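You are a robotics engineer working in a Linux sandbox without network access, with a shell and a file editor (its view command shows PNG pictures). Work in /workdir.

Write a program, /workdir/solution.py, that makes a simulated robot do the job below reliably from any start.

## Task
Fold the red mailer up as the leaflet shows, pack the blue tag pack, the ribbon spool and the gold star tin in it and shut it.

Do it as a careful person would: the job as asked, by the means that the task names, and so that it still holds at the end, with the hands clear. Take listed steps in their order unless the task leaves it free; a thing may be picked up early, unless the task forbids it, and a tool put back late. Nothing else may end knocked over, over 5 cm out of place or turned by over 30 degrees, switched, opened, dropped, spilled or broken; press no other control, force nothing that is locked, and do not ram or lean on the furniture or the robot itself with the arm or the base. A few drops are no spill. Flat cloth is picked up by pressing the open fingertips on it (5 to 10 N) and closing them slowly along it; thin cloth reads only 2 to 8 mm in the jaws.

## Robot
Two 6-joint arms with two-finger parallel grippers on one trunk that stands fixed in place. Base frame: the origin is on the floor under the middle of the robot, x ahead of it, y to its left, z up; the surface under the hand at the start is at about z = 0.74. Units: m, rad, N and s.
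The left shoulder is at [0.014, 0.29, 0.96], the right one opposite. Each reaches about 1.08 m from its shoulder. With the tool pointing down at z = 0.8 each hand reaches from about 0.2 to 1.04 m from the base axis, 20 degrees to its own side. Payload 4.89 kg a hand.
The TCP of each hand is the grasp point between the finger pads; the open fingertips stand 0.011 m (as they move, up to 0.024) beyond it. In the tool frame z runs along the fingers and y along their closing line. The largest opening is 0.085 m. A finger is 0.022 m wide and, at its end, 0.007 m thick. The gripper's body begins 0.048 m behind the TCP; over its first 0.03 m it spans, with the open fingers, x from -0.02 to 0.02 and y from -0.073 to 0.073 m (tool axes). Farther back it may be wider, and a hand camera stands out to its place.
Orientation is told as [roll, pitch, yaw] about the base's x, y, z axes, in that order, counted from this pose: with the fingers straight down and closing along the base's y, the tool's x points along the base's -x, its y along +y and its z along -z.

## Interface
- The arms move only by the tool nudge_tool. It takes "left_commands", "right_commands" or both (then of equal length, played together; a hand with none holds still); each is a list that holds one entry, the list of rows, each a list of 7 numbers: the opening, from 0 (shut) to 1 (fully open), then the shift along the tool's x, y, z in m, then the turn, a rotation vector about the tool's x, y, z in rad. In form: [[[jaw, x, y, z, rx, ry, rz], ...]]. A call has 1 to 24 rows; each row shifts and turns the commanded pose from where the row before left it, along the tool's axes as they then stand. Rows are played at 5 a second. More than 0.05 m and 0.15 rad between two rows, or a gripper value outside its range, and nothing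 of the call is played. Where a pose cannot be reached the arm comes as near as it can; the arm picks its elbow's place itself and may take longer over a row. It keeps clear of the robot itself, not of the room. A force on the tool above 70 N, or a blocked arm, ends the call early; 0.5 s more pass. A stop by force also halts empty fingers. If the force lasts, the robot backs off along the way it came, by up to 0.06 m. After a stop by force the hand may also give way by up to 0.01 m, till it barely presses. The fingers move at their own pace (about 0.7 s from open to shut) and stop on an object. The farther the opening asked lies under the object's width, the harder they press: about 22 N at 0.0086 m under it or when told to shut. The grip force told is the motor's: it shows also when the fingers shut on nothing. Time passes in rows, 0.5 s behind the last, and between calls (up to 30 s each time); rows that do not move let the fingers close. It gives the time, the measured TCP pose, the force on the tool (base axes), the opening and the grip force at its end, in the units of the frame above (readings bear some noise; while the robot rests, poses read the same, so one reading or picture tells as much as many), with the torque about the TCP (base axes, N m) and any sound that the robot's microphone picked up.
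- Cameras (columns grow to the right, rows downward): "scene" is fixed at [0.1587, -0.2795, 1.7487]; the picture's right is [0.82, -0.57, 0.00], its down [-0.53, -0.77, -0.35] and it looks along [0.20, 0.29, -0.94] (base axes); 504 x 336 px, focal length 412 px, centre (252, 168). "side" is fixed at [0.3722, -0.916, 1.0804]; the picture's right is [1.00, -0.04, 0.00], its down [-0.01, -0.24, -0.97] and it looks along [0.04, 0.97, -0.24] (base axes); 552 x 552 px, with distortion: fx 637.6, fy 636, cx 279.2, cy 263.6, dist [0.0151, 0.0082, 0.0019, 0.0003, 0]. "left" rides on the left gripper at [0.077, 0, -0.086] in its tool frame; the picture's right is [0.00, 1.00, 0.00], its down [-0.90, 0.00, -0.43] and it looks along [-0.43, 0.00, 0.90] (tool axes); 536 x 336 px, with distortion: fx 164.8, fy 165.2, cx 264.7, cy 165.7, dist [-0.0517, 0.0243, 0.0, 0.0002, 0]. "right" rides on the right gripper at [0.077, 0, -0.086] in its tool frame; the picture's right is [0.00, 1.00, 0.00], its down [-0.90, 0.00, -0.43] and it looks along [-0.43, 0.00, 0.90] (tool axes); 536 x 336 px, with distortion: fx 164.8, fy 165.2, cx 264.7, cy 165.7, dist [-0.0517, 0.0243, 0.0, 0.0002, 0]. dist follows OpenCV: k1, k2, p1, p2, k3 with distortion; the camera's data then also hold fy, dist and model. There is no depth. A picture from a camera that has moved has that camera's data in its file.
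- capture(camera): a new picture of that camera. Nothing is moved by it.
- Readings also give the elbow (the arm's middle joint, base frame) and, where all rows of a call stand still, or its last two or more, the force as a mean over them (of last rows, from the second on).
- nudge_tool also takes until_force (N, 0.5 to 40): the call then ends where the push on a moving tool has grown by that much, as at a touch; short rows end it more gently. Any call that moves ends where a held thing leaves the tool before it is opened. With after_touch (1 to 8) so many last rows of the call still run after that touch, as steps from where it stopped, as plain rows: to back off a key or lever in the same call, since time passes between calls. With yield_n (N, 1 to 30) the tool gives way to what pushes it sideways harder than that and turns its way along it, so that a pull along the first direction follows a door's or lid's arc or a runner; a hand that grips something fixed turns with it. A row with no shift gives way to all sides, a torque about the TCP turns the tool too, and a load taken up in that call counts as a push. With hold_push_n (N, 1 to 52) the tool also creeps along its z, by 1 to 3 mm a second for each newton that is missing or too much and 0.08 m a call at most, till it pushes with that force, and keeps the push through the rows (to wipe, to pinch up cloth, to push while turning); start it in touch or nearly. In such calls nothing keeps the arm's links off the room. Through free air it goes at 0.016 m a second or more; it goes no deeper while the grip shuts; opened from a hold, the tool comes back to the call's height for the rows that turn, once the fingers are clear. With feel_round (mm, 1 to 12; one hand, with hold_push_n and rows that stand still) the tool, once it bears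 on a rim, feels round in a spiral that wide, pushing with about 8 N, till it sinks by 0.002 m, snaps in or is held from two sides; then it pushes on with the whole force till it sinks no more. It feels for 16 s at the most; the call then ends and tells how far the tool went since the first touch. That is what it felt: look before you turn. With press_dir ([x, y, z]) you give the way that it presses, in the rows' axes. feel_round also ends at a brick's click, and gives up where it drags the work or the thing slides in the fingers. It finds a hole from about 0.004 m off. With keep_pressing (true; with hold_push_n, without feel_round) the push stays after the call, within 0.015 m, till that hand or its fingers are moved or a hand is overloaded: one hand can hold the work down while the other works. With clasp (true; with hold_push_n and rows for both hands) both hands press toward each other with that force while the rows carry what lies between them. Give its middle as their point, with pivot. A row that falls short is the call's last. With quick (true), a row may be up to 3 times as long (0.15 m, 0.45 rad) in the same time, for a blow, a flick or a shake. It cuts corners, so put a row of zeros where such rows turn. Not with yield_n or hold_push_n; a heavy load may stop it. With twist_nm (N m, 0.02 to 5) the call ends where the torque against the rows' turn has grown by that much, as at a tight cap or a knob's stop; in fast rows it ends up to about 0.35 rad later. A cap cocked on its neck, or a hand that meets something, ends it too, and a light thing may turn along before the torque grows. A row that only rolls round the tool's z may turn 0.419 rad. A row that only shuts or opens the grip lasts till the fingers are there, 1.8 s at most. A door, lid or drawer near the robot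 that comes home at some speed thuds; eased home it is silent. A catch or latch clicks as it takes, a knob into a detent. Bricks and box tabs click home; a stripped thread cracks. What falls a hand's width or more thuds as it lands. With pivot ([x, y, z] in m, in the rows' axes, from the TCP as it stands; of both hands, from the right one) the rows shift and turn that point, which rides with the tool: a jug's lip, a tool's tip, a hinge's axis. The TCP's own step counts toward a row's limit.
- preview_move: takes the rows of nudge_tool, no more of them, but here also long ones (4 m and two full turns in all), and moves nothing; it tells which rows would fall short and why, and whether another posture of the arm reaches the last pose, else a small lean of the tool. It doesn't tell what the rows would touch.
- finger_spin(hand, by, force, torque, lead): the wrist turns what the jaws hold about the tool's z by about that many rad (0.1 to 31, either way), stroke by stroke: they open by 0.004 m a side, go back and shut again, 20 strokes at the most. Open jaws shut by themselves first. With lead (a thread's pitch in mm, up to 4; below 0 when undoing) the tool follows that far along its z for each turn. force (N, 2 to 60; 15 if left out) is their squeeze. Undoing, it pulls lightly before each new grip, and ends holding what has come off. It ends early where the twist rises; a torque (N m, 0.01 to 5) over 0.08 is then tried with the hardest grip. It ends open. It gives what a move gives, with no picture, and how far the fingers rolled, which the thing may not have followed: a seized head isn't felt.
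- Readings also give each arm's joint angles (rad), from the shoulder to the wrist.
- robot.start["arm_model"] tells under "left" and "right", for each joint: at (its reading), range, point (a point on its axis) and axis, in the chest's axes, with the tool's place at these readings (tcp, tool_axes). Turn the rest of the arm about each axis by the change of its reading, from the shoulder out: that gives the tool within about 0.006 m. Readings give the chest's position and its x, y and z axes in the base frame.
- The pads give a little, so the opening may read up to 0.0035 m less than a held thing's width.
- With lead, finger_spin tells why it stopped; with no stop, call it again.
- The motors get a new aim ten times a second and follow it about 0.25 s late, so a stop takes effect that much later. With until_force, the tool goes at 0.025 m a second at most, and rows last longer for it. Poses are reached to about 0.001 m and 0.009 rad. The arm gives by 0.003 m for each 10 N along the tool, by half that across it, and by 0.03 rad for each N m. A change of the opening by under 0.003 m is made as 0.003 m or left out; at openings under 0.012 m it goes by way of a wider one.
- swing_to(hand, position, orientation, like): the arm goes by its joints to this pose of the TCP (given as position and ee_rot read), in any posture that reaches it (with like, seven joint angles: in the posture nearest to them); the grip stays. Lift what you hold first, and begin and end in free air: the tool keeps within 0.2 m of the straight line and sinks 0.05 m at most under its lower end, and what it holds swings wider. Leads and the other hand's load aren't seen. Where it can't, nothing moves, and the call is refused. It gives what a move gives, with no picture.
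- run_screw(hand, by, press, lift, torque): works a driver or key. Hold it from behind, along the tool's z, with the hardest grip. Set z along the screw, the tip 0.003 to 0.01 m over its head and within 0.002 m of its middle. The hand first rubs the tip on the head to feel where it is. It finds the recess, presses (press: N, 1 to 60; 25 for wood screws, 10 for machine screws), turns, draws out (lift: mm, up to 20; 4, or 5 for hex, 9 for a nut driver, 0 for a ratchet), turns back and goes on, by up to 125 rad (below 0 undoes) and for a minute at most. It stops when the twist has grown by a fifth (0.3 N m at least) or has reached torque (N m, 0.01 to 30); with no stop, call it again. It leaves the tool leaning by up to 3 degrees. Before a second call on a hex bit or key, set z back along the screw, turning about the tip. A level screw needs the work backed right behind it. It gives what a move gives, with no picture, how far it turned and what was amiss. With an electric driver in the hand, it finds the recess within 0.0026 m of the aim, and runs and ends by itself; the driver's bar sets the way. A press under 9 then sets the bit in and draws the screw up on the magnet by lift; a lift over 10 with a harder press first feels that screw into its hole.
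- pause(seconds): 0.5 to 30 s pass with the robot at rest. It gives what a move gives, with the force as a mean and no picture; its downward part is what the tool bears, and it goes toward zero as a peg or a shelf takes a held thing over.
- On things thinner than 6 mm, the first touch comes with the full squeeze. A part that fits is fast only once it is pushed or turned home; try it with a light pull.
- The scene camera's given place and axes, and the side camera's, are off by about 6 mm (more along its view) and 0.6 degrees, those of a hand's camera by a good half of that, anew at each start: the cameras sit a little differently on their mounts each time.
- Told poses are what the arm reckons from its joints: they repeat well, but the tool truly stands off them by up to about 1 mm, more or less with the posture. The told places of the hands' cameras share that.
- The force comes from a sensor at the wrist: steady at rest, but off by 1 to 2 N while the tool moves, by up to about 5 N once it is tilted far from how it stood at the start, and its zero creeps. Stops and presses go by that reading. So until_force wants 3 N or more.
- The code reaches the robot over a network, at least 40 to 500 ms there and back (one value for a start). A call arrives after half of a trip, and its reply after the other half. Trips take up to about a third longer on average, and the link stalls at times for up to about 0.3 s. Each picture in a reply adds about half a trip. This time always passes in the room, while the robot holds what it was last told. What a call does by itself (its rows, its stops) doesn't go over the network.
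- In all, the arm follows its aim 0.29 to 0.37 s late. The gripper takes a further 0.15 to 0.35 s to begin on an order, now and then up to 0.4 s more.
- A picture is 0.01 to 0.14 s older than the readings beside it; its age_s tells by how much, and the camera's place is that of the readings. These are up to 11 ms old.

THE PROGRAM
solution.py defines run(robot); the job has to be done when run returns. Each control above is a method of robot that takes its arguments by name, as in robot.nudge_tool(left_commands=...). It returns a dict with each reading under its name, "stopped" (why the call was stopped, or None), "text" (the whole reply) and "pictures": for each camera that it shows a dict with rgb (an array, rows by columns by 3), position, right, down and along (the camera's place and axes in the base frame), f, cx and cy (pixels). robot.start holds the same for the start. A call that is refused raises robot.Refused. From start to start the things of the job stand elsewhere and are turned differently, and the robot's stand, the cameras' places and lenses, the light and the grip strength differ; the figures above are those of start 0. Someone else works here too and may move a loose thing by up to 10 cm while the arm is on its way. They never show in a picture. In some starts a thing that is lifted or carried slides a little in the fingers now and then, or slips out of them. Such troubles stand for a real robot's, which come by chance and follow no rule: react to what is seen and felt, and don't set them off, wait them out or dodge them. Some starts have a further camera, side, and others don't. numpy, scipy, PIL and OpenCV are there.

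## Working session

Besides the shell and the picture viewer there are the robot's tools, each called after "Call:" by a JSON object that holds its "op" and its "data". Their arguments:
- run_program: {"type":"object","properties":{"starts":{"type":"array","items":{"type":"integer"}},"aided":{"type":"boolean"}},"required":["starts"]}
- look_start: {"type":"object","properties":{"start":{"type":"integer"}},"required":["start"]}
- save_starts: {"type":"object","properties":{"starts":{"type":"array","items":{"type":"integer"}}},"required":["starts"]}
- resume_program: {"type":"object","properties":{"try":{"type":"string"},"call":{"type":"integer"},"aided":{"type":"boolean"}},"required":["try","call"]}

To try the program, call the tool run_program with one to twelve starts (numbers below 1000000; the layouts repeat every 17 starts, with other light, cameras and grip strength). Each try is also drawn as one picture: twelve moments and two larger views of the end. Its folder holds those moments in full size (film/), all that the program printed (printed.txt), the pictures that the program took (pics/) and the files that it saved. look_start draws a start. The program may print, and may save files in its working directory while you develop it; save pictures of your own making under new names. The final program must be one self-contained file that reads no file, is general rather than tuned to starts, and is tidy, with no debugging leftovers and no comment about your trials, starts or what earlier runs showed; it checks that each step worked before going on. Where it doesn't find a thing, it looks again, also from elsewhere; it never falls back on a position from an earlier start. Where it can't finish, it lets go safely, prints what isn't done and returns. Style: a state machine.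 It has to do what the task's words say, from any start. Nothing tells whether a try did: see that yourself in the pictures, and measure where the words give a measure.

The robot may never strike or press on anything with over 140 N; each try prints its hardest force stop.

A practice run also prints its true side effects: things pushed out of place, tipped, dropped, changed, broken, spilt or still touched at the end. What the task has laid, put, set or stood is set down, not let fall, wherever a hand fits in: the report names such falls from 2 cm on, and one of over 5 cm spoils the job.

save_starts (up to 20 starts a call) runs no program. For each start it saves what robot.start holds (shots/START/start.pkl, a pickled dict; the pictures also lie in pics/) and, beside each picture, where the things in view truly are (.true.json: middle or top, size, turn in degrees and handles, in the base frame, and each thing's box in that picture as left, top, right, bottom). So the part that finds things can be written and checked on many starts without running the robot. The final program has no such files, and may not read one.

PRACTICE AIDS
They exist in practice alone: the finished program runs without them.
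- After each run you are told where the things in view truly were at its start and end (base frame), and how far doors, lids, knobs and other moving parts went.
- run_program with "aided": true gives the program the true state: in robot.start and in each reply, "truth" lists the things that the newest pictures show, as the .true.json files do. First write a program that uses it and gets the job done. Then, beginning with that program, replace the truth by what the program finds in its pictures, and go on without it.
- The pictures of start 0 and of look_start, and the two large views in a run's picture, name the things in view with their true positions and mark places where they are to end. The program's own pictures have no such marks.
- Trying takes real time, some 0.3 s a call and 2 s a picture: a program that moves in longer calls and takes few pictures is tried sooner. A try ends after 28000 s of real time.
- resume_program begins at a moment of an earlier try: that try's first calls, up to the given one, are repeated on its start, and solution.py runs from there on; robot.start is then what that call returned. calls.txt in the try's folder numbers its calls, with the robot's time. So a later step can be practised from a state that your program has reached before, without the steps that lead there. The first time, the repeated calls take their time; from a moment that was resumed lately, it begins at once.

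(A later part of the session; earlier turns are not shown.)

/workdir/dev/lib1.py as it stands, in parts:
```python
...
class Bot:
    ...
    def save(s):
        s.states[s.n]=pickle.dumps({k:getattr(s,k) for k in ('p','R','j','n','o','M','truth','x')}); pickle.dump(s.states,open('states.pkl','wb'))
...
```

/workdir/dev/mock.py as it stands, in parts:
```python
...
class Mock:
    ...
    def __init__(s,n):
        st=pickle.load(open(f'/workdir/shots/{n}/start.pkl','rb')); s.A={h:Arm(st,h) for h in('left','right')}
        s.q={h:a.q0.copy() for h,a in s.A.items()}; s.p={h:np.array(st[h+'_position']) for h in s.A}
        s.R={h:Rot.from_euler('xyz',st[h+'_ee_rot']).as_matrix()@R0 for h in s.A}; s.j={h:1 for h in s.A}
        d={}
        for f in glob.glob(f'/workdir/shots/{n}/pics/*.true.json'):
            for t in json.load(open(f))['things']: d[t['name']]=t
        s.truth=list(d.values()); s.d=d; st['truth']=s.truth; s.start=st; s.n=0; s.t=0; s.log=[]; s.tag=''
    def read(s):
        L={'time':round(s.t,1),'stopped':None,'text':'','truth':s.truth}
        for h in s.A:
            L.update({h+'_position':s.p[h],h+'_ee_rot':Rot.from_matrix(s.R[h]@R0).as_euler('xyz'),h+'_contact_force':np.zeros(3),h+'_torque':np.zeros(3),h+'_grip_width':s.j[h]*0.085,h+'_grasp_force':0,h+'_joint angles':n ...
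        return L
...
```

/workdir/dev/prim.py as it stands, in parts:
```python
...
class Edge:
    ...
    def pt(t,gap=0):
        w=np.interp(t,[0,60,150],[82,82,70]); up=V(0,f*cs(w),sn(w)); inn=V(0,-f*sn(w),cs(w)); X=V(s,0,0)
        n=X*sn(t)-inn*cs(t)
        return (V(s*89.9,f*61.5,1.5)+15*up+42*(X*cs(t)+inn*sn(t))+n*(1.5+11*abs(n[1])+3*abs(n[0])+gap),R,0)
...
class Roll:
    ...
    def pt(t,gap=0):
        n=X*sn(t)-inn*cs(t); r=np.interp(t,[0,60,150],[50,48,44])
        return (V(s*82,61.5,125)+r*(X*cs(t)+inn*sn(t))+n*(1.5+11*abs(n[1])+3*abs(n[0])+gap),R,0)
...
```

View /workdir/tmp/a.png

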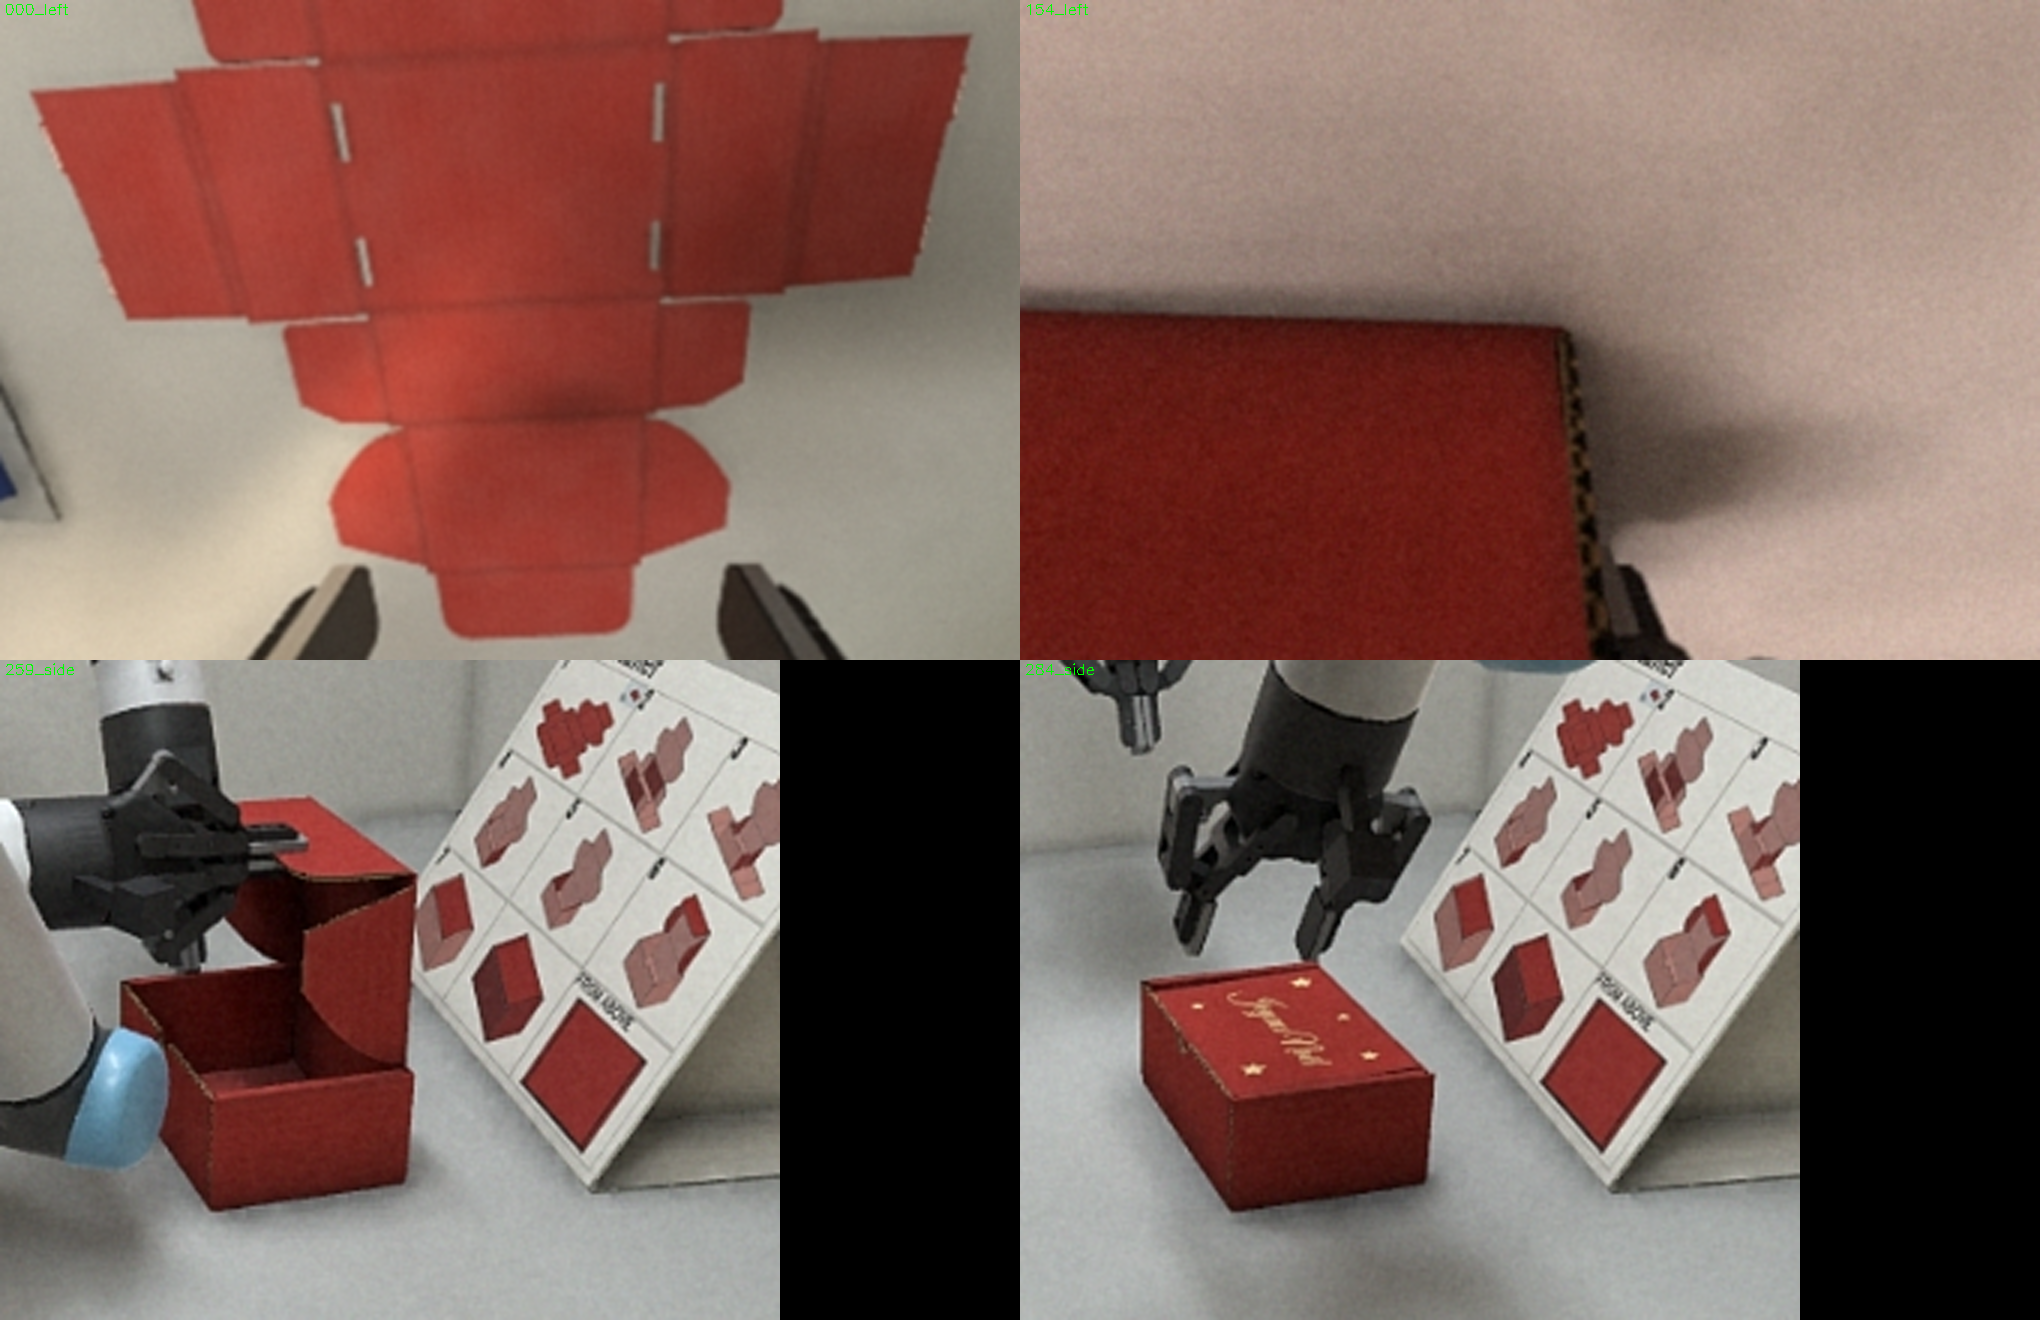

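```bash
cd /workdir; for r in 029 032; do echo == $r; cut -c1-230 runs/${r}_start9/printed.txt | grep -v '^>> *$'; done; echo; cut -c1-200 runs/026_start9/printed.txt | grep -v '^>> *$'
```

```text
== 029
#102 sqB t=231.9 |r 109.9,75.1,139.7 e-0.1,0.1,-0.3 F-2.9,0.5,0.0  >> F=79 B=89 lid=1 Rw=2 Lw=-1 RBe=84 LBe=89 LFe=89 Lo=88 Lt=9 Li=110 @0,1,1 y-90
#103 r135 t=233.2 |l -77.2,-0.4,48.3 e-0.2,-0.4,1.1 F-0.7,0.8,1.9 w38.4  >> F=79 B=89 lid=1 Rw=2 Lw=-1 RBe=84 LBe=90 LFe=89 Lo=89 Lt=8 Li=123 @-1,1,1 y-90
#104 r147 t=234.4 |l -79.7,-0.3,42.1 e-0.2,-0.3,1.6 F0.9,1.2,3.3 w33.3  >> F=79 B=88 lid=1 Rw=2 Lw=-1 RBe=84 LBe=90 LFe=90 Lo=90 Lt=11 Li=130 @-2,0,1 y-90
#105 r157 t=235.7 |l -82.9,-0.1,38.9 e-0.6,-0.1,2.5 F-1.7,-0.3,5.0 w29.4  >> F=79 B=88 lid=1 Rw=2 Lw=-1 RBe=84 LBe=90 LFe=90 Lo=90 Lt=20 Li=128 @-3,1,2 y-90
#106 r165 t=237.0 |l -85.5,-0.1,36.0 e-0.7,-0.1,2.9 F-0.6,0.6,6.5 w25.3  >> F=80 B=88 lid=1 Rw=2 Lw=-1 RBe=84 LBe=90 LFe=90 Lo=90 Lt=30 Li=125 @-3,1,2 y-90 tilt1
#107 r171 t=238.2 |l -88.2,-0.1,34.2 e-1.2,-0.1,3.3 F-2.2,-0.3,7.3 w21.8  >> F=80 B=88 lid=1 Rw=2 Lw=-1 RBe=84 LBe=90 LFe=90 Lo=90 Lt=37 Li=124 @-3,1,4 y-90 tilt2
#109 shut t=240.6 |l -91.7,-0.4,30.9 e-1.7,-0.4,1.9 F-2.9,-0.3,5.0 w9.3  >> F=81 B=89 lid=1 Rw=3 Lw=-1 RBe=84 LBe=90 LFe=90 Lo=90 Lt=56 Li=123 @-2,1,1 y-89
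#110 pause t=244.1  >> F=82 B=89 lid=2 Rw=3 Lw=-1 RBe=84 LBe=90 LFe=90 Lo=90 Lt=58 Li=121 @0,1,2 y-89
#112 open t=246.5 |l -90.5,-0.3,29.1 e-0.5,-0.3,0.1 F-0.5,0.3,0.4 w30.4  >> F=82 B=87 lid=1 Rw=2 Lw=-1 RBe=84 LBe=90 LFe=89 Lo=89 Lt=45 Li=111 @-10,-1,1 y-91
== 032
#136 outer t=292.4 |r 101.3,2.8,113.7 e2.6,2.8,0.9 F2.8,3.9,-2.9 w3.2  >> F=88 B=90 Rw=2 RBe=89 LFe=90 Ro=85 Rt=-4 Ri=9 Lo=90 Lt=87 Li=92 @2,4,1 y-95
#137 let t=295.7 |r 179.5,0.6,138.2 e0.8,0.6,0.6 F-0.8,-0.0,-0.2 w30.1  >> F=88 B=90 Rw=2 Lw=-1 LFe=90 Rt=1 Ri=26 Lo=90 Lt=87 Li=92 @2,4,1 y-95
#138 out t=297.4 |r 224.6,0.2,52.7 e1.3,0.2,0.9 F-2.5,0.4,0.5 w64.0  >> F=88 B=90 Lw=-1 LFe=90 Ro=41 Rt=1 Ri=26 Lo=90 Lt=87 Li=92 @2,4,1 y-95
#139 in t=299.6 |r 119.0,0.6,62.1 e0.6,0.6,0.4 F-1.1,-0.1,0.2 w64.0  >> F=88 Rw=2 RBe=89 RFe=91 LFe=90 Ro=86 Rt=1 Ri=26 Lo=90 Lt=87 Li=92 @2,4,1 y-95
#140 outer t=301.6 |r 79.9,0.8,86.0 e1.1,0.8,1.1 F-1.5,-0.1,1.1 w61.1  >> F=88 Rw=2 RBe=90 RFe=91 LFe=90 Ro=90 Rt=7 Ri=40 Lo=90 Lt=87 Li=92 @2,4,1 y-95
#141 r122 t=303.9 |r 76.9,20.9,60.7 e1.2,0.9,1.3 F-1.3,0.2,3.2 w42.9  >> F=88 Rw=2 RBe=90 RFe=91 LFe=90 Ro=90 Rt=12 Ri=106 Lo=90 Lt=87 Li=92 @2,5,1 y-95
#142 r171 t=306.4 |r 87.3,20.9,34.1 e0.3,0.9,4.0 F-1.6,0.9,8.1 w18.9  >> F=88 B=90 RBe=90 RFe=90 LFe=90 Ro=90 Rt=38 Ri=129 Lo=90 Lt=87 Li=92 @2,5,1 y-95
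#143 squeeze t=309.2 |r 92.1,20.7,29.8 e2.1,0.7,3.8 F2.5,-2.5,7.8 w9.3  >> F=88 B=90 RBe=90 RFe=90 LFe=90 Ro=90 Rt=58 Ri=121 Lo=90 Lt=87 Li=92 @2,5,1 y-95
#144 press45 t=312.3 |r 91.9,20.9,29.5 e0.0,0.0,0.0 F11.9,-8.5,45.7 w9.3  >> F=88 B=90 RBe=90 RFe=90 LFe=90 Ro=90 Rt=61 Ri=119 Lo=90 Lt=87 Li=92 @2,5,1 y-95
#145 open t=314.6 |r 88.4,17.4,12.9 e0.0,0.0,0.0 F3.5,-14.4,45.9 w17.3  heard: click, click >> F=88 B=90 RBe=90 RFe=90 LFe=90 Ro=90 Rt=94 Ri=86 Lo=90 Lt=87 Li=92 @2,5,1 y-95
#147 free t=317.3 |r 90.1,17.5,113.9 e1.7,0.1,-8.9 F0.1,-0.5,0.1 w30.1  >> F=88 B=90 Rw=2 RBe=90 LFe=90 Ro=90 Rt=93 Ri=86 Lo=90 Lt=87 Li=92 @2,5,1 y-95
>> Rw=2 Lw=-1 RBe=90 LFe=90 Ro=90 Rt=93 Ri=86 Lo=90 Lt=87 Li=92 @1,5,1 y-95

#44 free t=96.2 |r 34.4,-55.1,100.0 e-0.6,-0.1,0.6 F-0.0,-0.2,-0.1 w17.3  >> F=79 B=75 lid=1 Rw=1 RBe=-1 LBe=-1 @-1,3,1 y-89
#45 pause t=106.8  >> 
#46 over t=109.1 |r 34.8,-10.4,47.0 e-0.2,-0.5,1.4 F-1.0,-2.1,1.5 w17.6  >> F=133 B=75 lid=1 Rw=1 RBe=-1 LBe=-1 @-1,3,1 y-89
#47 pause t=139.6  >> 
#48 free t=142.4 |r 34.8,-55.1,100.0 e-0.2,-0.1,0.6 F-0.2,-0.6,-0.4 w17.3  >> F=79 B=75 lid=1 Rw=1 RBe=-1 LBe=-1 @-1,3,1 y-89
#49 over t=144.7 |r 34.4,-7.0,42.9 e-0.6,-1.2,2.0 F-0.4,-4.5,4.7 w17.6  >> F=138 B=75 lid=1 Rw=1 RBe=-1 LBe=-1 RFe=-6 LFe=-6 @-1,3,1 y-89
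#50 pause t=175.2  >> F=138 B=75 lid=1 Rw=1 RBe=-1 LBe=-1 RFe=-7 LFe=-7 @-1,3,1 y-89
#51 free t=177.9 |r 34.1,-55.2,100.2 e-0.9,-0.2,0.8 F0.4,0.2,-0.4 w17.3  >> F=82 B=75 lid=1 Rw=1 RBe=-1 LBe=-1 RFe=-1 LFe=-1 @-1,3,1 y-89
#52 pause t=188.4  >> 
#53 pull t=189.7 |r 35.1,-89.3,60.4 e0.1,-0.1,7.7 F5.5,-2.5,14.9 w17.6  >> F=78 B=75 lid=1 Rw=1 RBe=-1 LBe=-1 RFe=-1 LFe=-1 @-1,3,1 y-89
#54 free t=191.5 |r 34.7,-90.4,92.6 e-0.3,0.1,0.6 F-0.3,0.2,0.3 w17.3  >> F=82 B=75 lid=1 Rw=1 RBe=-1 LBe=-1 RFe=-1 LFe=-1 @-1,3,1 y-89
#55 push t=192.8 |r 34.5,-52.5,64.7 e-0.5,0.4,0.3 F0.2,-1.0,0.9 w17.3  >> F=106 B=75 lid=1 RBe=-1 LBe=-1 RFe=-1 LFe=-1 @-1,3,1 y-89
#56 free t=194.4 |r 35.0,-63.2,99.8 e-0.0,0.0,0.9 F0.0,0.4,0.0 w17.3  >> F=82 B=75 lid=1 Rw=1 RBe=-1 LBe=-1 RFe=-1 LFe=-1 @-1,3,1 y-89
```

```bash
mkdir -p /workdir/dev/src; cd /workdir
cat > dev/src/00_head.py <<'EOF'
"""Fold a roll-end mailer, pack three goods in it and shut it, with two arms.

Lengths are in mm, angles in degrees, heights above the table.  Moves are laid out in the
mailer's frame: origin under the middle of its floor, X to its right, Y toward its lid, Z up.
A side is +1 (right) or -1 (left) and names both a hand and a half of the mailer.
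"""
import re
from collections import Counter, namedtuple

import cv2
import numpy as np
from scipy import ndimage
from scipy.spatial.transform import Rotation

TABLE = np.array([0.0, 0.0, 740.0])
X, Y, Z = np.eye(3)
RIGHT, LEFT = 1, -1
HAND = {RIGHT: 'right', LEFT: 'left'}
FRONT, BACK = -1, 1
WALL = {FRONT: 'front wall', BACK: 'back wall'}


class Setback(Exception):
    """A step did not do what it should; the state machine decides how to go on."""


# ------------------------------------------------------------------------------ geometry

def vec(*values):
    return np.array(values, float)


def sin(angle):
    return np.sin(np.radians(angle))


def cos(angle):
    return np.cos(np.radians(angle))


def wrap(angle, period=360):
    return (angle + period / 2) % period - period / 2


def turn(axis, angle):
    """The rotation about a unit axis."""
    x, y, z = axis
    cross = np.array([[0, -z, y], [z, 0, -x], [-y, x, 0]])
    return np.eye(3) + sin(angle) * cross + (1 - cos(angle)) * cross @ cross


def unit(vector):
    return vector / np.linalg.norm(vector, axis=-1, keepdims=True)


def outline(corners, spacing):
    """Points along a closed polygon, and the polygon's direction at each."""
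    points, directions = [], []
    for a, b in zip(corners, np.roll(corners, -1, axis=0)):
        count = int(np.ceil(np.linalg.norm(b - a) / spacing))
        points += [a + (b - a) * k / count for k in range(count)]
        directions += [unit(b - a)] * count
    return np.array(points), np.array(directions)


EOF
cat > dev/src/10_model.py <<'EOF'
# ---------------------------------------------------------------------------- the mailer

HALF_CARD = 1.5
DEPTH, LID, FLAP = 73.0, 119.6, 66.0
WALL_Y, EAR_X, SIDE_X, INNER_X, WING_X = 61.5, 89.9, 93.5, 173.7, 82.0
FRONT_HEIGHT, INNER_HEIGHT = 72.4, 69.6
LID_HINGE = vec(0, WALL_Y, DEPTH + HALF_CARD)


class Panel:
    """A flat piece of the blank; it folds up from its parent about a hinge."""

    def __init__(self, parent, hinge, outward, corners):
        corners = np.array([(x, y, HALF_CARD) for x, y in corners])
        if np.cross(corners, np.roll(corners, -1, axis=0))[:, 2].sum() < 0:
            corners = corners[::-1]
        self.parent = parent
        self.hinge = vec(*hinge, HALF_CARD)
        self.axis = np.cross(outward, Z)
        self.border = outline(corners, 25)[0]
        points, directions = outline(corners, 5)
        self.points, self.directions = points + 2 * directions, directions


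def part(side, name):
    return f'{HAND[side]} {name}'


def ear_name(side, end):
    return part(side, 'front ear' if end == FRONT else 'back ear')


def cut_blank():
    def both(half):
        return half + [(-x, y) for x, y in reversed(half)]

    def strip(x0, x1, y):
        return [(x0, -y), (x1, -y), (x1, y), (x0, y)]

    panels = {
        'floor': Panel(None, (0, 0), Y, both([(93.5, -61.5), (93.5, 61.5)])),
        'front wall': Panel('floor', (0, -WALL_Y), -Y, both(
            [(89.9, -61.5), (89.9, -133.9), (11, -133.9), (8, -126), (3, -123)])),
        'back wall': Panel('floor', (0, WALL_Y), Y, both([(89.9, 61.5), (89.9, 134.5)])),
        'lid': Panel('back wall', (0, 134.5), Y, both([(82, 134.5), (82, 254.1)])),
        'flap': Panel('lid', (0, 254.1), Y, both(
            [(78, 254.1), (78, 304), (76, 312), (70, 318), (62, 320.1)])),
    }
    ear = [(89.9, 64.5), (140, 64.5), (147, 71), (147, 116.5), (122, 130.5), (89.9, 130.5)]
    wing = [(82, 136), (90, 136), (120, 155), (140, 175), (147, 187), (147, 228), (82, 251)]
    for side in HAND:
        def add(name, parent, x, corners):
            panels[name] = Panel(parent, (side * x, 0), side * X,
                                 [(side * u, v) for u, v in corners])
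        for end in WALL:
            add(ear_name(side, end), WALL[end], EAR_X, [(x, end * y) for x, y in ear])
        add(part(side, 'wing'), 'lid', WING_X, wing)
        add(part(side, 'outer'), 'floor', SIDE_X, strip(SIDE_X, 166.4, 61.5))
        add(part(side, 'rim'), part(side, 'outer'), 166.4, strip(166.4, INNER_X, 59))
        add(part(side, 'inner'), part(side, 'rim'), INNER_X, strip(INNER_X, 243.3, 58))
    return panels


PANELS = cut_blank()
PLACE = ('x', 'y', 'yaw')


def flat_blank(x, y, yaw):
    """A shape: the mailer's place and the angle of every fold."""
    return dict(dict.fromkeys(PANELS, 0.0), x=x, y=y, yaw=yaw)


def frame_of(shape):
    return turn(Z, shape['yaw']), vec(shape['x'], shape['y'], 0)


def unfold(shape):
    """For each panel, the rotation and shift that take it from the blank to its place."""
    poses = {None: frame_of(shape)}
    for name, panel in PANELS.items():
        axes, origin = poses[panel.parent]
        folded = axes @ turn(panel.axis, shape[name])
        poses[name] = folded, origin + (axes - folded) @ panel.hinge
    del poses[None]
    return poses


EOF
cat > dev/src/20_picture.py <<'EOF'
# -------------------------------------------------------------------------------- seeing

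class Picture:
    """One picture with its camera's data; colours are relative to the grey table."""

    def __init__(self, camera, data):
        self.camera = camera
        self.eye = 1000 * vec(*data['position']) - TABLE
        self.axes = np.array([data['right'], data['down'], data['along']], float)
        self.focal = vec(data['f'], data.get('fy', data['f']))
        self.centre = vec(data['cx'], data['cy'])
        self.dist = data.get('dist', [0] * 5)
        rgb = cv2.GaussianBlur(np.asarray(data['rgb'], np.float32), (0, 0), 0.7)
        top = rgb.max(axis=2)
        grey = (top > 50) & (top < 250) & (rgb.min(axis=2) > 0.62 * top)
        self.tone = rgb / (np.median(rgb[grey], axis=0) if grey.any() else 128)
        r, g, b = np.moveaxis(self.tone, 2, 0)
        self.red = (r > 1.75 * np.maximum(g, b)) & (r - g > 0.13)
        self.dark = (self.tone.max(axis=2) < 0.4) & ~self.red
        self.card = np.where(self.red, 1, np.where(self.dark, 0, -1)).astype(np.float32)
        self.light = (g + b) / 2

    def project(self, points, mount):
        """Pixels of points; mount holds the camera's shift and twist on its holder."""
        seen = (points - self.eye) @ self.axes.T - mount[:3]
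        seen = seen - np.cross(np.radians(mount[3:6]), seen)
        x, y = np.moveaxis(seen[..., :2] / np.maximum(seen[..., 2:], 15), -1, 0)
        k1, k2, p1, p2, k3 = self.dist
        r2 = np.minimum(x * x + y * y, 6)
        scale = 1 + r2 * (k1 + r2 * (k2 + r2 * k3))
        bent = np.stack([x * scale + 2 * p1 * x * y + p2 * (r2 + 2 * x * x),
                         y * scale + 2 * p2 * x * y + p1 * (r2 + 2 * y * y)], axis=-1)
        return np.clip(bent * self.focal + self.centre, -3000, 3000)

    def paint(self, polygons):
        mask = np.zeros(self.red.shape, np.uint8)
        for pixels in polygons:
            cv2.fillPoly(mask, [np.round(pixels * 8).astype(np.int32)], 1, shift=3)
        return mask


def sample(image, pixels, outside=0.0):
    return ndimage.map_coordinates(image.astype(np.float32, copy=False),
                                   [pixels[..., 1], pixels[..., 0]], order=1, cval=outside)


def total(evidence, mask):
    return cv2.mean(evidence, mask)[0] * cv2.countNonZero(mask)


def climb(score, guess, steps, rounds=4):
    """Pattern search: the values named in steps that give the highest score."""
    best, top = dict(guess), score(guess)
    for scale in 0.5 ** np.arange(rounds):
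        for _ in range(12):
            before = top
            for name, step in steps.items():
                for sign in (1, -1):
                    trial = dict(best, **{name: best[name] + sign * scale * step})
                    value = score(trial)
                    if value > top:
                        best, top = trial, value
                        break
            if top == before:
                break
    return best, top


EOF
cat > dev/src/21_eyes.py <<'EOF'
class Eyes:
    """Fits the mailer's outline to pictures and learns how the cameras sit on their mounts."""

    LOOSE = vec(5, 5, 10, 0.5, 0.5, 0.5, 0.3)
    TIGHT = vec(0.4, 0.4, 0.4, 0.06, 0.06, 0.06, 0.1)

    def __init__(self):
        self.mounts = {camera: np.zeros(7) for camera in ('scene', 'side', 'left', 'right')}

    def project(self, picture, points):
        return picture.project(points, self.mounts[picture.camera])

    def silhouette(self, picture, poses):
        borders = [PANELS[name].border @ axes.T + origin for name, (axes, origin) in poses.items()]
        pixels = self.project(picture, np.concatenate(borders))
        return picture.paint(np.split(pixels, np.cumsum([len(b) for b in borders])[:-1]))

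    def overlap(self, pictures, shape):
        poses = unfold(shape)
        return sum(total(p.card, self.silhouette(p, poses)) for p in pictures)

    def agreement(self, pictures, shape):
        """How much of the shape's silhouette is red, from -1 to 1."""
        poses = unfold(shape)
        masks = [self.silhouette(p, poses) for p in pictures]
        known = sum(total(np.abs(p.card), m) for p, m in zip(pictures, masks))
        return self.overlap(pictures, shape) / max(known, 500)

    def plan_view(self, picture, image, low, high, cell, height=0.0):
        """An image resampled onto a level plane; rows run along x, columns along y."""
        xs, ys = (np.arange(a, b, cell) for a, b in zip(low, high))
        grid = np.stack(np.broadcast_arrays(xs[:, None], ys[None], height), axis=-1)
        return sample(image, self.project(picture, grid))

    def find_blank(self, pictures):
        """Searches the whole table for the flat blank."""
        low, high, cell, reach = vec(-200, -1000), vec(1500, 1000), 8.0, 44
        view = sum(self.plan_view(p, p.card, low, high, cell, 3.0) for p in pictures)
        best, top = None, -np.inf
        for yaw in range(-180, 180, 4):
            stencil = np.zeros((2 * reach + 1,) * 2, np.float32)
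            for panel in PANELS.values():
                cells = (panel.border @ turn(Z, yaw).T)[:, 1::-1] / cell + reach
                cv2.fillPoly(stencil, [np.round(cells).astype(np.int32)], 1)
            _, value, _, (column, row) = cv2.minMaxLoc(cv2.filter2D(view, -1, stencil))
            if value > top:
                best, top = flat_blank(low[0] + row * cell, low[1] + column * cell, yaw), value
        return self.settle(pictures, best, {})

    def settle(self, pictures, shape, folds, roam=False):
        """Rough fit by area; folds maps each uncertain fold to its possible range."""
        def score(trial):
            return self.overlap(pictures, trial)

        if roam:
            shifts = range(-120, 121, 30)
            shape = max((dict(shape, x=shape['x'] + dx, y=shape['y'] + dy, yaw=shape['yaw'] + da)
                         for dx in shifts for dy in shifts for da in (-30, 0, 30)), key=score)
        for _ in range(2):
            for name, (low, high) in folds.items():
                expected = shape[name]
                shape = max((dict(shape, **{name: a}) for a in [expected, *range(low, high + 1, 6)]),
                            key=lambda trial: score(trial) - 0.5 * abs(trial[name] - expected))
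            shape = climb(score, shape, {'x': 12, 'y': 12, 'yaw': 4})[0]
        return shape

    def edges(self, picture, shape, reach):
        """Pairs points of the shape's silhouette with the card's edges in a picture."""
        poses = unfold(shape)
        names, local, inward = [], [], []
        for index, (name, (axes, origin)) in enumerate(poses.items()):
            panel = PANELS[name]
            sight = (picture.eye - origin) @ axes - panel.points
            out = np.cross(panel.directions, Z)
            face = np.where(sight[:, 2] * (sight * out).sum(axis=1) < 0, 1, -1)
            point = panel.points + np.outer(face, HALF_CARD * Z)
            names.append(np.full(len(point), index))
            local.append(np.stack([point, point + panel.directions], axis=1))
            inward.append(panel.points - out)
        names, local, inward = map(np.concatenate, (names, local, inward))
        at, ahead, inside = (self.project(picture, place_points(poses, names, points))
                             for points in (local[:, 0], local[:, 1], inward))
        normal = unit((ahead - at)[:, ::-1] * (1, -1) + 1e-9)
        normal *= np.sign(((at - inside) * normal).sum(axis=1, keepdims=True))
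        covered = self.silhouette(picture, poses)
        keep = np.max([sample(covered, at + d * normal, 1) for d in (2, 3.5)], axis=0) < 0.3
        names, local, at, normal = names[keep], local[keep, 0], at[keep], normal[keep]

        offsets = np.arange(-reach, reach + 0.1, 0.5)

        def along(image, shift):
            return sample(image, at[:, None] + (offsets + shift)[:, None] * normal[:, None])

        slope = along(picture.light, 0.6) - along(picture.light, -0.6)
        valid = ((np.maximum(along(picture.card, -2), along(picture.card, -4)) > 0.5)
                 & (along(picture.card, 2) < -0.5))
        peak = np.argmax(slope * valid, axis=1).clip(1, len(offsets) - 2)
        rows = np.arange(len(peak))
        a, b, c = (slope[rows, peak + k] for k in (-1, 0, 1))
        found = valid[rows, peak] & (b > 0.06) & (b >= a) & (b > c)
        offset = offsets[peak] + 0.25 * (c - a) / np.maximum(2 * b - a - c, 1e-6)
        target = (at * normal).sum(axis=1) + offset
        return names[found], local[found], normal[found], target[found]

    def refine(self, pictures, shape, folds, learn=False):
        """Fine fit by edges; returns the shape and how uncertain its free values are."""
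        free = [*PLACE, *folds]
        cameras = sorted({p.camera for p in pictures})
        play = self.LOOSE if learn else self.TIGHT
        prior = np.concatenate([[shape[name] for name in free]]
                               + [self.mounts[c] * (not learn) for c in cameras])
        spread = np.concatenate([[30, 30, 10], [15] * len(folds)] + [play] * len(cameras))
        state = np.concatenate([prior[:len(free)]] + [self.mounts[c] for c in cameras])
        kept = dict(self.mounts)

        def unpack(values):
            self.mounts.update(zip(cameras, values[len(free):].reshape(-1, 7)))
            return dict(shape, **dict(zip(free, values)))

        def misses(values, pairs):
            poses = unfold(unpack(values))
            return np.concatenate([
                (self.project(p, place_points(poses, names, local)) * normal).sum(axis=1)
                + self.mounts[p.camera][6] - target
                for p, (names, local, normal, target) in zip(pictures, pairs)])

        for reach, slack in ((9, 4), (6, 2), (4, 1), (3, 0.6), (3, 0.5)):
            pairs = [self.edges(p, unpack(state), reach) for p in pictures]
            base = misses(state, pairs)
            slopes = np.stack([(misses(state + step, pairs) - base) / 0.01
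                               for step in 0.01 * np.eye(len(state))], axis=1)
            change = np.zeros(len(state))
            for _ in range(5):
                weight = 1 / (1 + ((base + slopes @ change) / slack) ** 2) / 0.7 ** 2
                stiffness = slopes.T @ (weight[:, None] * slopes) + np.diag(spread ** -2.0)
                change = -np.linalg.solve(
                    stiffness, slopes.T @ (weight * base) + (state - prior) / spread ** 2)
            state = state + change
        self.last = pairs, misses(state, pairs)
        shape = unpack(state)
        if not learn:
            self.mounts = kept
        return shape, dict(zip(free, np.sqrt(np.diag(np.linalg.inv(stiffness)))))


def place_points(poses, indices, points):
    """Blank points of the panels with these indices, moved to where the panels are."""
    axes, origins = (np.array(column)[indices] for column in zip(*poses.values()))
    return np.einsum('nij,nj->ni', axes, points) + origins


EOF
cat > dev/pt.py <<'EOF'
# offline perception helpers
import glob,json,pickle,time,sys
exec(''.join(open(f).read() for f in sorted(glob.glob('/workdir/dev/src/[0-2]*.py'))))
np.set_printoptions(precision=2,suppress=True,linewidth=200)
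def load(f):
    c=json.load(open(f[:-4]+'.json')); c['rgb']=cv2.imread(f)[...,::-1]; p=Picture(f[:-4].split('_')[-1],c); p.file=f; return p
def truth(n):
    d={}
    for f in glob.glob(f'/workdir/shots/{n}/pics/*.true.json'):
        for t in json.load(open(f))['things']: d[t['name']]=t
    return d
def draw(e,p,shape,sc=2):
    im=cv2.resize(cv2.imread(p.file),None,fx=sc,fy=sc,interpolation=cv2.INTER_CUBIC)
    for n,(A,o) in unfold(shape).items():
        px=(e.project(p,PANELS[n].border@A.T+o)+0.5)*sc-0.5
        cv2.polylines(im,[np.round(px*8).astype(np.int32)],True,(255,255,0),1,cv2.LINE_AA,3)
    names,local,normal,target=e.edges(p,shape,4); at=e.project(p,place_points(unfold(shape),names,local))
    for q in at+normal*(target-(at*normal).sum(1))[:,None]: cv2.circle(im,tuple(np.round(((q+.5)*sc-.5)*8).astype(int)),8,(0,255,0),-1,cv2.LINE_AA,3)
    return im
def sheet(ims,n,out='/workdir/tmp/a.png'):
    H=max(i.shape[0] for i in ims);W=max(i.shape[1] for i in ims);M=np.zeros((H*((len(ims)+n-1)//n),W*n,3),np.uint8)
    for k,i in enumerate(ims): M[k//n*H:k//n*H+i.shape[0],k%n*W:k%n*W+i.shape[1]]=i
    cv2.imwrite(out,M)
EOF
cat > tmp/t.py <<'EOF'
exec(open('/workdir/dev/pt.py').read())
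acc=0;w=0
for n in range(17):
    P=[load(f'shots/{n}/pics/000_{c}.png') for c in('scene','left')]
    e=Eyes(); t=time.time(); s0=e.find_blank(P); t1=time.time(); s,sg=e.refine(P,s0,{},learn=True); m=truth(n)['red mailer']
    r=e.last[1]
    print(n,'rough',vec(s0['x']-m['centre'][0]*1e3,s0['y']-m['centre'][1]*1e3,s0['yaw']-m['yaw']),'fine',vec(s['x']-m['centre'][0]*1e3,s['y']-m['centre'][1]*1e3,s['yaw']-m['yaw']),'n',len(r),'mad %.2f'%np.median(abs(r)),'agree %.2f'%e.agreement(P,s),e.mounts['left'],'%.1f %.1f'%(t1-t,time.time()-t1))
    A,o=frame_of(s); xs=np.arange(-260,260,.25);ys=np.arange(335,-150,-.25)
    G=np.stack(np.broadcast_arrays(xs[None],ys[:,None],3.0),-1)@A.T+o
    p=P[1]; px=e.project(p,G); ok=(sample(np.abs(p.card),px)>.99)*(px[...,1]<200)
    acc=acc+ok*sample(p.light/np.maximum(p.tone[...,0],.1),px); w=w+ok
np.save('tmp/avg.npy',acc/np.maximum(w,1))
EOF
python tmp/t.py
```

```text
0 rough [-11.5   1.    0.5] fine [-2.73  1.77  0.68] n 590 mad 0.26 agree 0.89 [-0.62 -0.67  8.86 -0.7   0.75 -0.   -0.13] 0.3 0.1
1 rough [-3.5 -2.5  1. ] fine [0.87 3.24 0.24] n 514 mad 0.28 agree 0.91 [ 0.85  1.84 -2.31  0.03  0.37  0.36 -0.21] 0.3 0.1
2 rough [ 6.  -2.5  0. ] fine [ 6.83 -4.8  -0.11] n 544 mad 0.27 agree 0.90 [ 0.97  3.46 -5.88 -0.24 -0.24 -0.16 -0.09] 0.3 0.1
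3 rough [-3.   5.5  0. ] fine [-1.33  3.65  0.28] n 560 mad 0.28 agree 0.89 [ 0.46  3.82 -1.15  0.19  0.12  0.13 -0.29] 0.3 0.1
4 rough [-7.5 -5.5  0. ] fine [-1.05 -4.57 -0.42] n 449 mad 0.26 agree 0.88 [-0.36  1.33  3.27  0.24 -0.36 -0.1  -0.14] 0.3 0.1
5 rough [-3.5 -2.   0. ] fine [ 0.88 -2.53 -0.23] n 632 mad 0.28 agree 0.89 [ 1.22  3.62 -0.19 -0.29 -0.    0.16 -0.3 ] 0.2 0.1
6 rough [3.5 2.  0. ] fine [ 5.12  2.   -0.34] n 514 mad 0.28 agree 0.87 [ 1.97 -0.83 -6.35 -0.54  0.02 -0.06 -0.22] 0.2 0.1
7 rough [-2.5 -9.5  0. ] fine [ 4.65 -7.34 -0.46] n 620 mad 0.25 agree 0.89 [-0.66  0.22 -0.95 -0.7  -0.41  0.02 -0.2 ] 0.2 0.1
8 rough [-5.   4.5  0.5] fine [-0.06 -0.19  0.17] n 593 mad 0.24 agree 0.84 [-0.91 -3.18  2.48 -0.6  -0.12 -0.29 -0.39] 0.2 0.1
9 rough [0.5 1.5 0.5] fine [ 2.22 -0.08  0.73] n 682 mad 0.23 agree 0.88 [-1.45  1.59 -0.8  -0.08  0.06 -0.14 -0.3 ] 0.2 0.1
10 rough [-0.5  5.5  0.5] fine [ 2.06 -0.03  0.25] n 534 mad 0.27 agree 0.90 [-0.94  2.61  6.05  0.56 -0.58 -0.39 -0.38] 0.2 0.1
11 rough [5.  2.5 0. ] fine [ 4.69 -1.52  0.02] n 656 mad 0.24 agree 0.87 [ 0.22 -0.94  2.36  0.15 -0.4  -0.49 -0.19] 0.2 0.1
12 rough [-2. -1. -1.] fine [ 1.53 -5.36  0.56] n 512 mad 0.25 agree 0.91 [ 1.7   3.65  2.51 -0.18 -0.1   0.04 -0.1 ] 0.2 0.1
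13 rough [-6.5  0.  -0.5] fine [ 4.6  -1.66 -0.12] n 588 mad 0.26 agree 0.89 [ 0.42  0.2   9.89 -0.71  0.06 -0.47 -0.11] 0.2 0.1
14 rough [3.5 2.5 0. ] fine [ 3.45  0.64 -0.32] n 713 mad 0.21 agree 0.85 [ 0.63  1.2  -4.63 -0.21  0.12  0.21 -0.34] 0.2 0.1
15 rough [-6.5  2.   0.5] fine [-0.22  3.26  0.51] n 592 mad 0.25 agree 0.89 [ 2.66  2.54  3.5  -0.3  -0.07  0.09 -0.25] 0.2 0.1
16 rough [-1.5  6.5  0. ] fine [ 1.11 -2.86 -0.23] n 700 mad 0.23 agree 0.82 [ 0.54  2.26 -4.54 -0.69  0.09 -0.23 -0.3 ] 0.2 0.1
```

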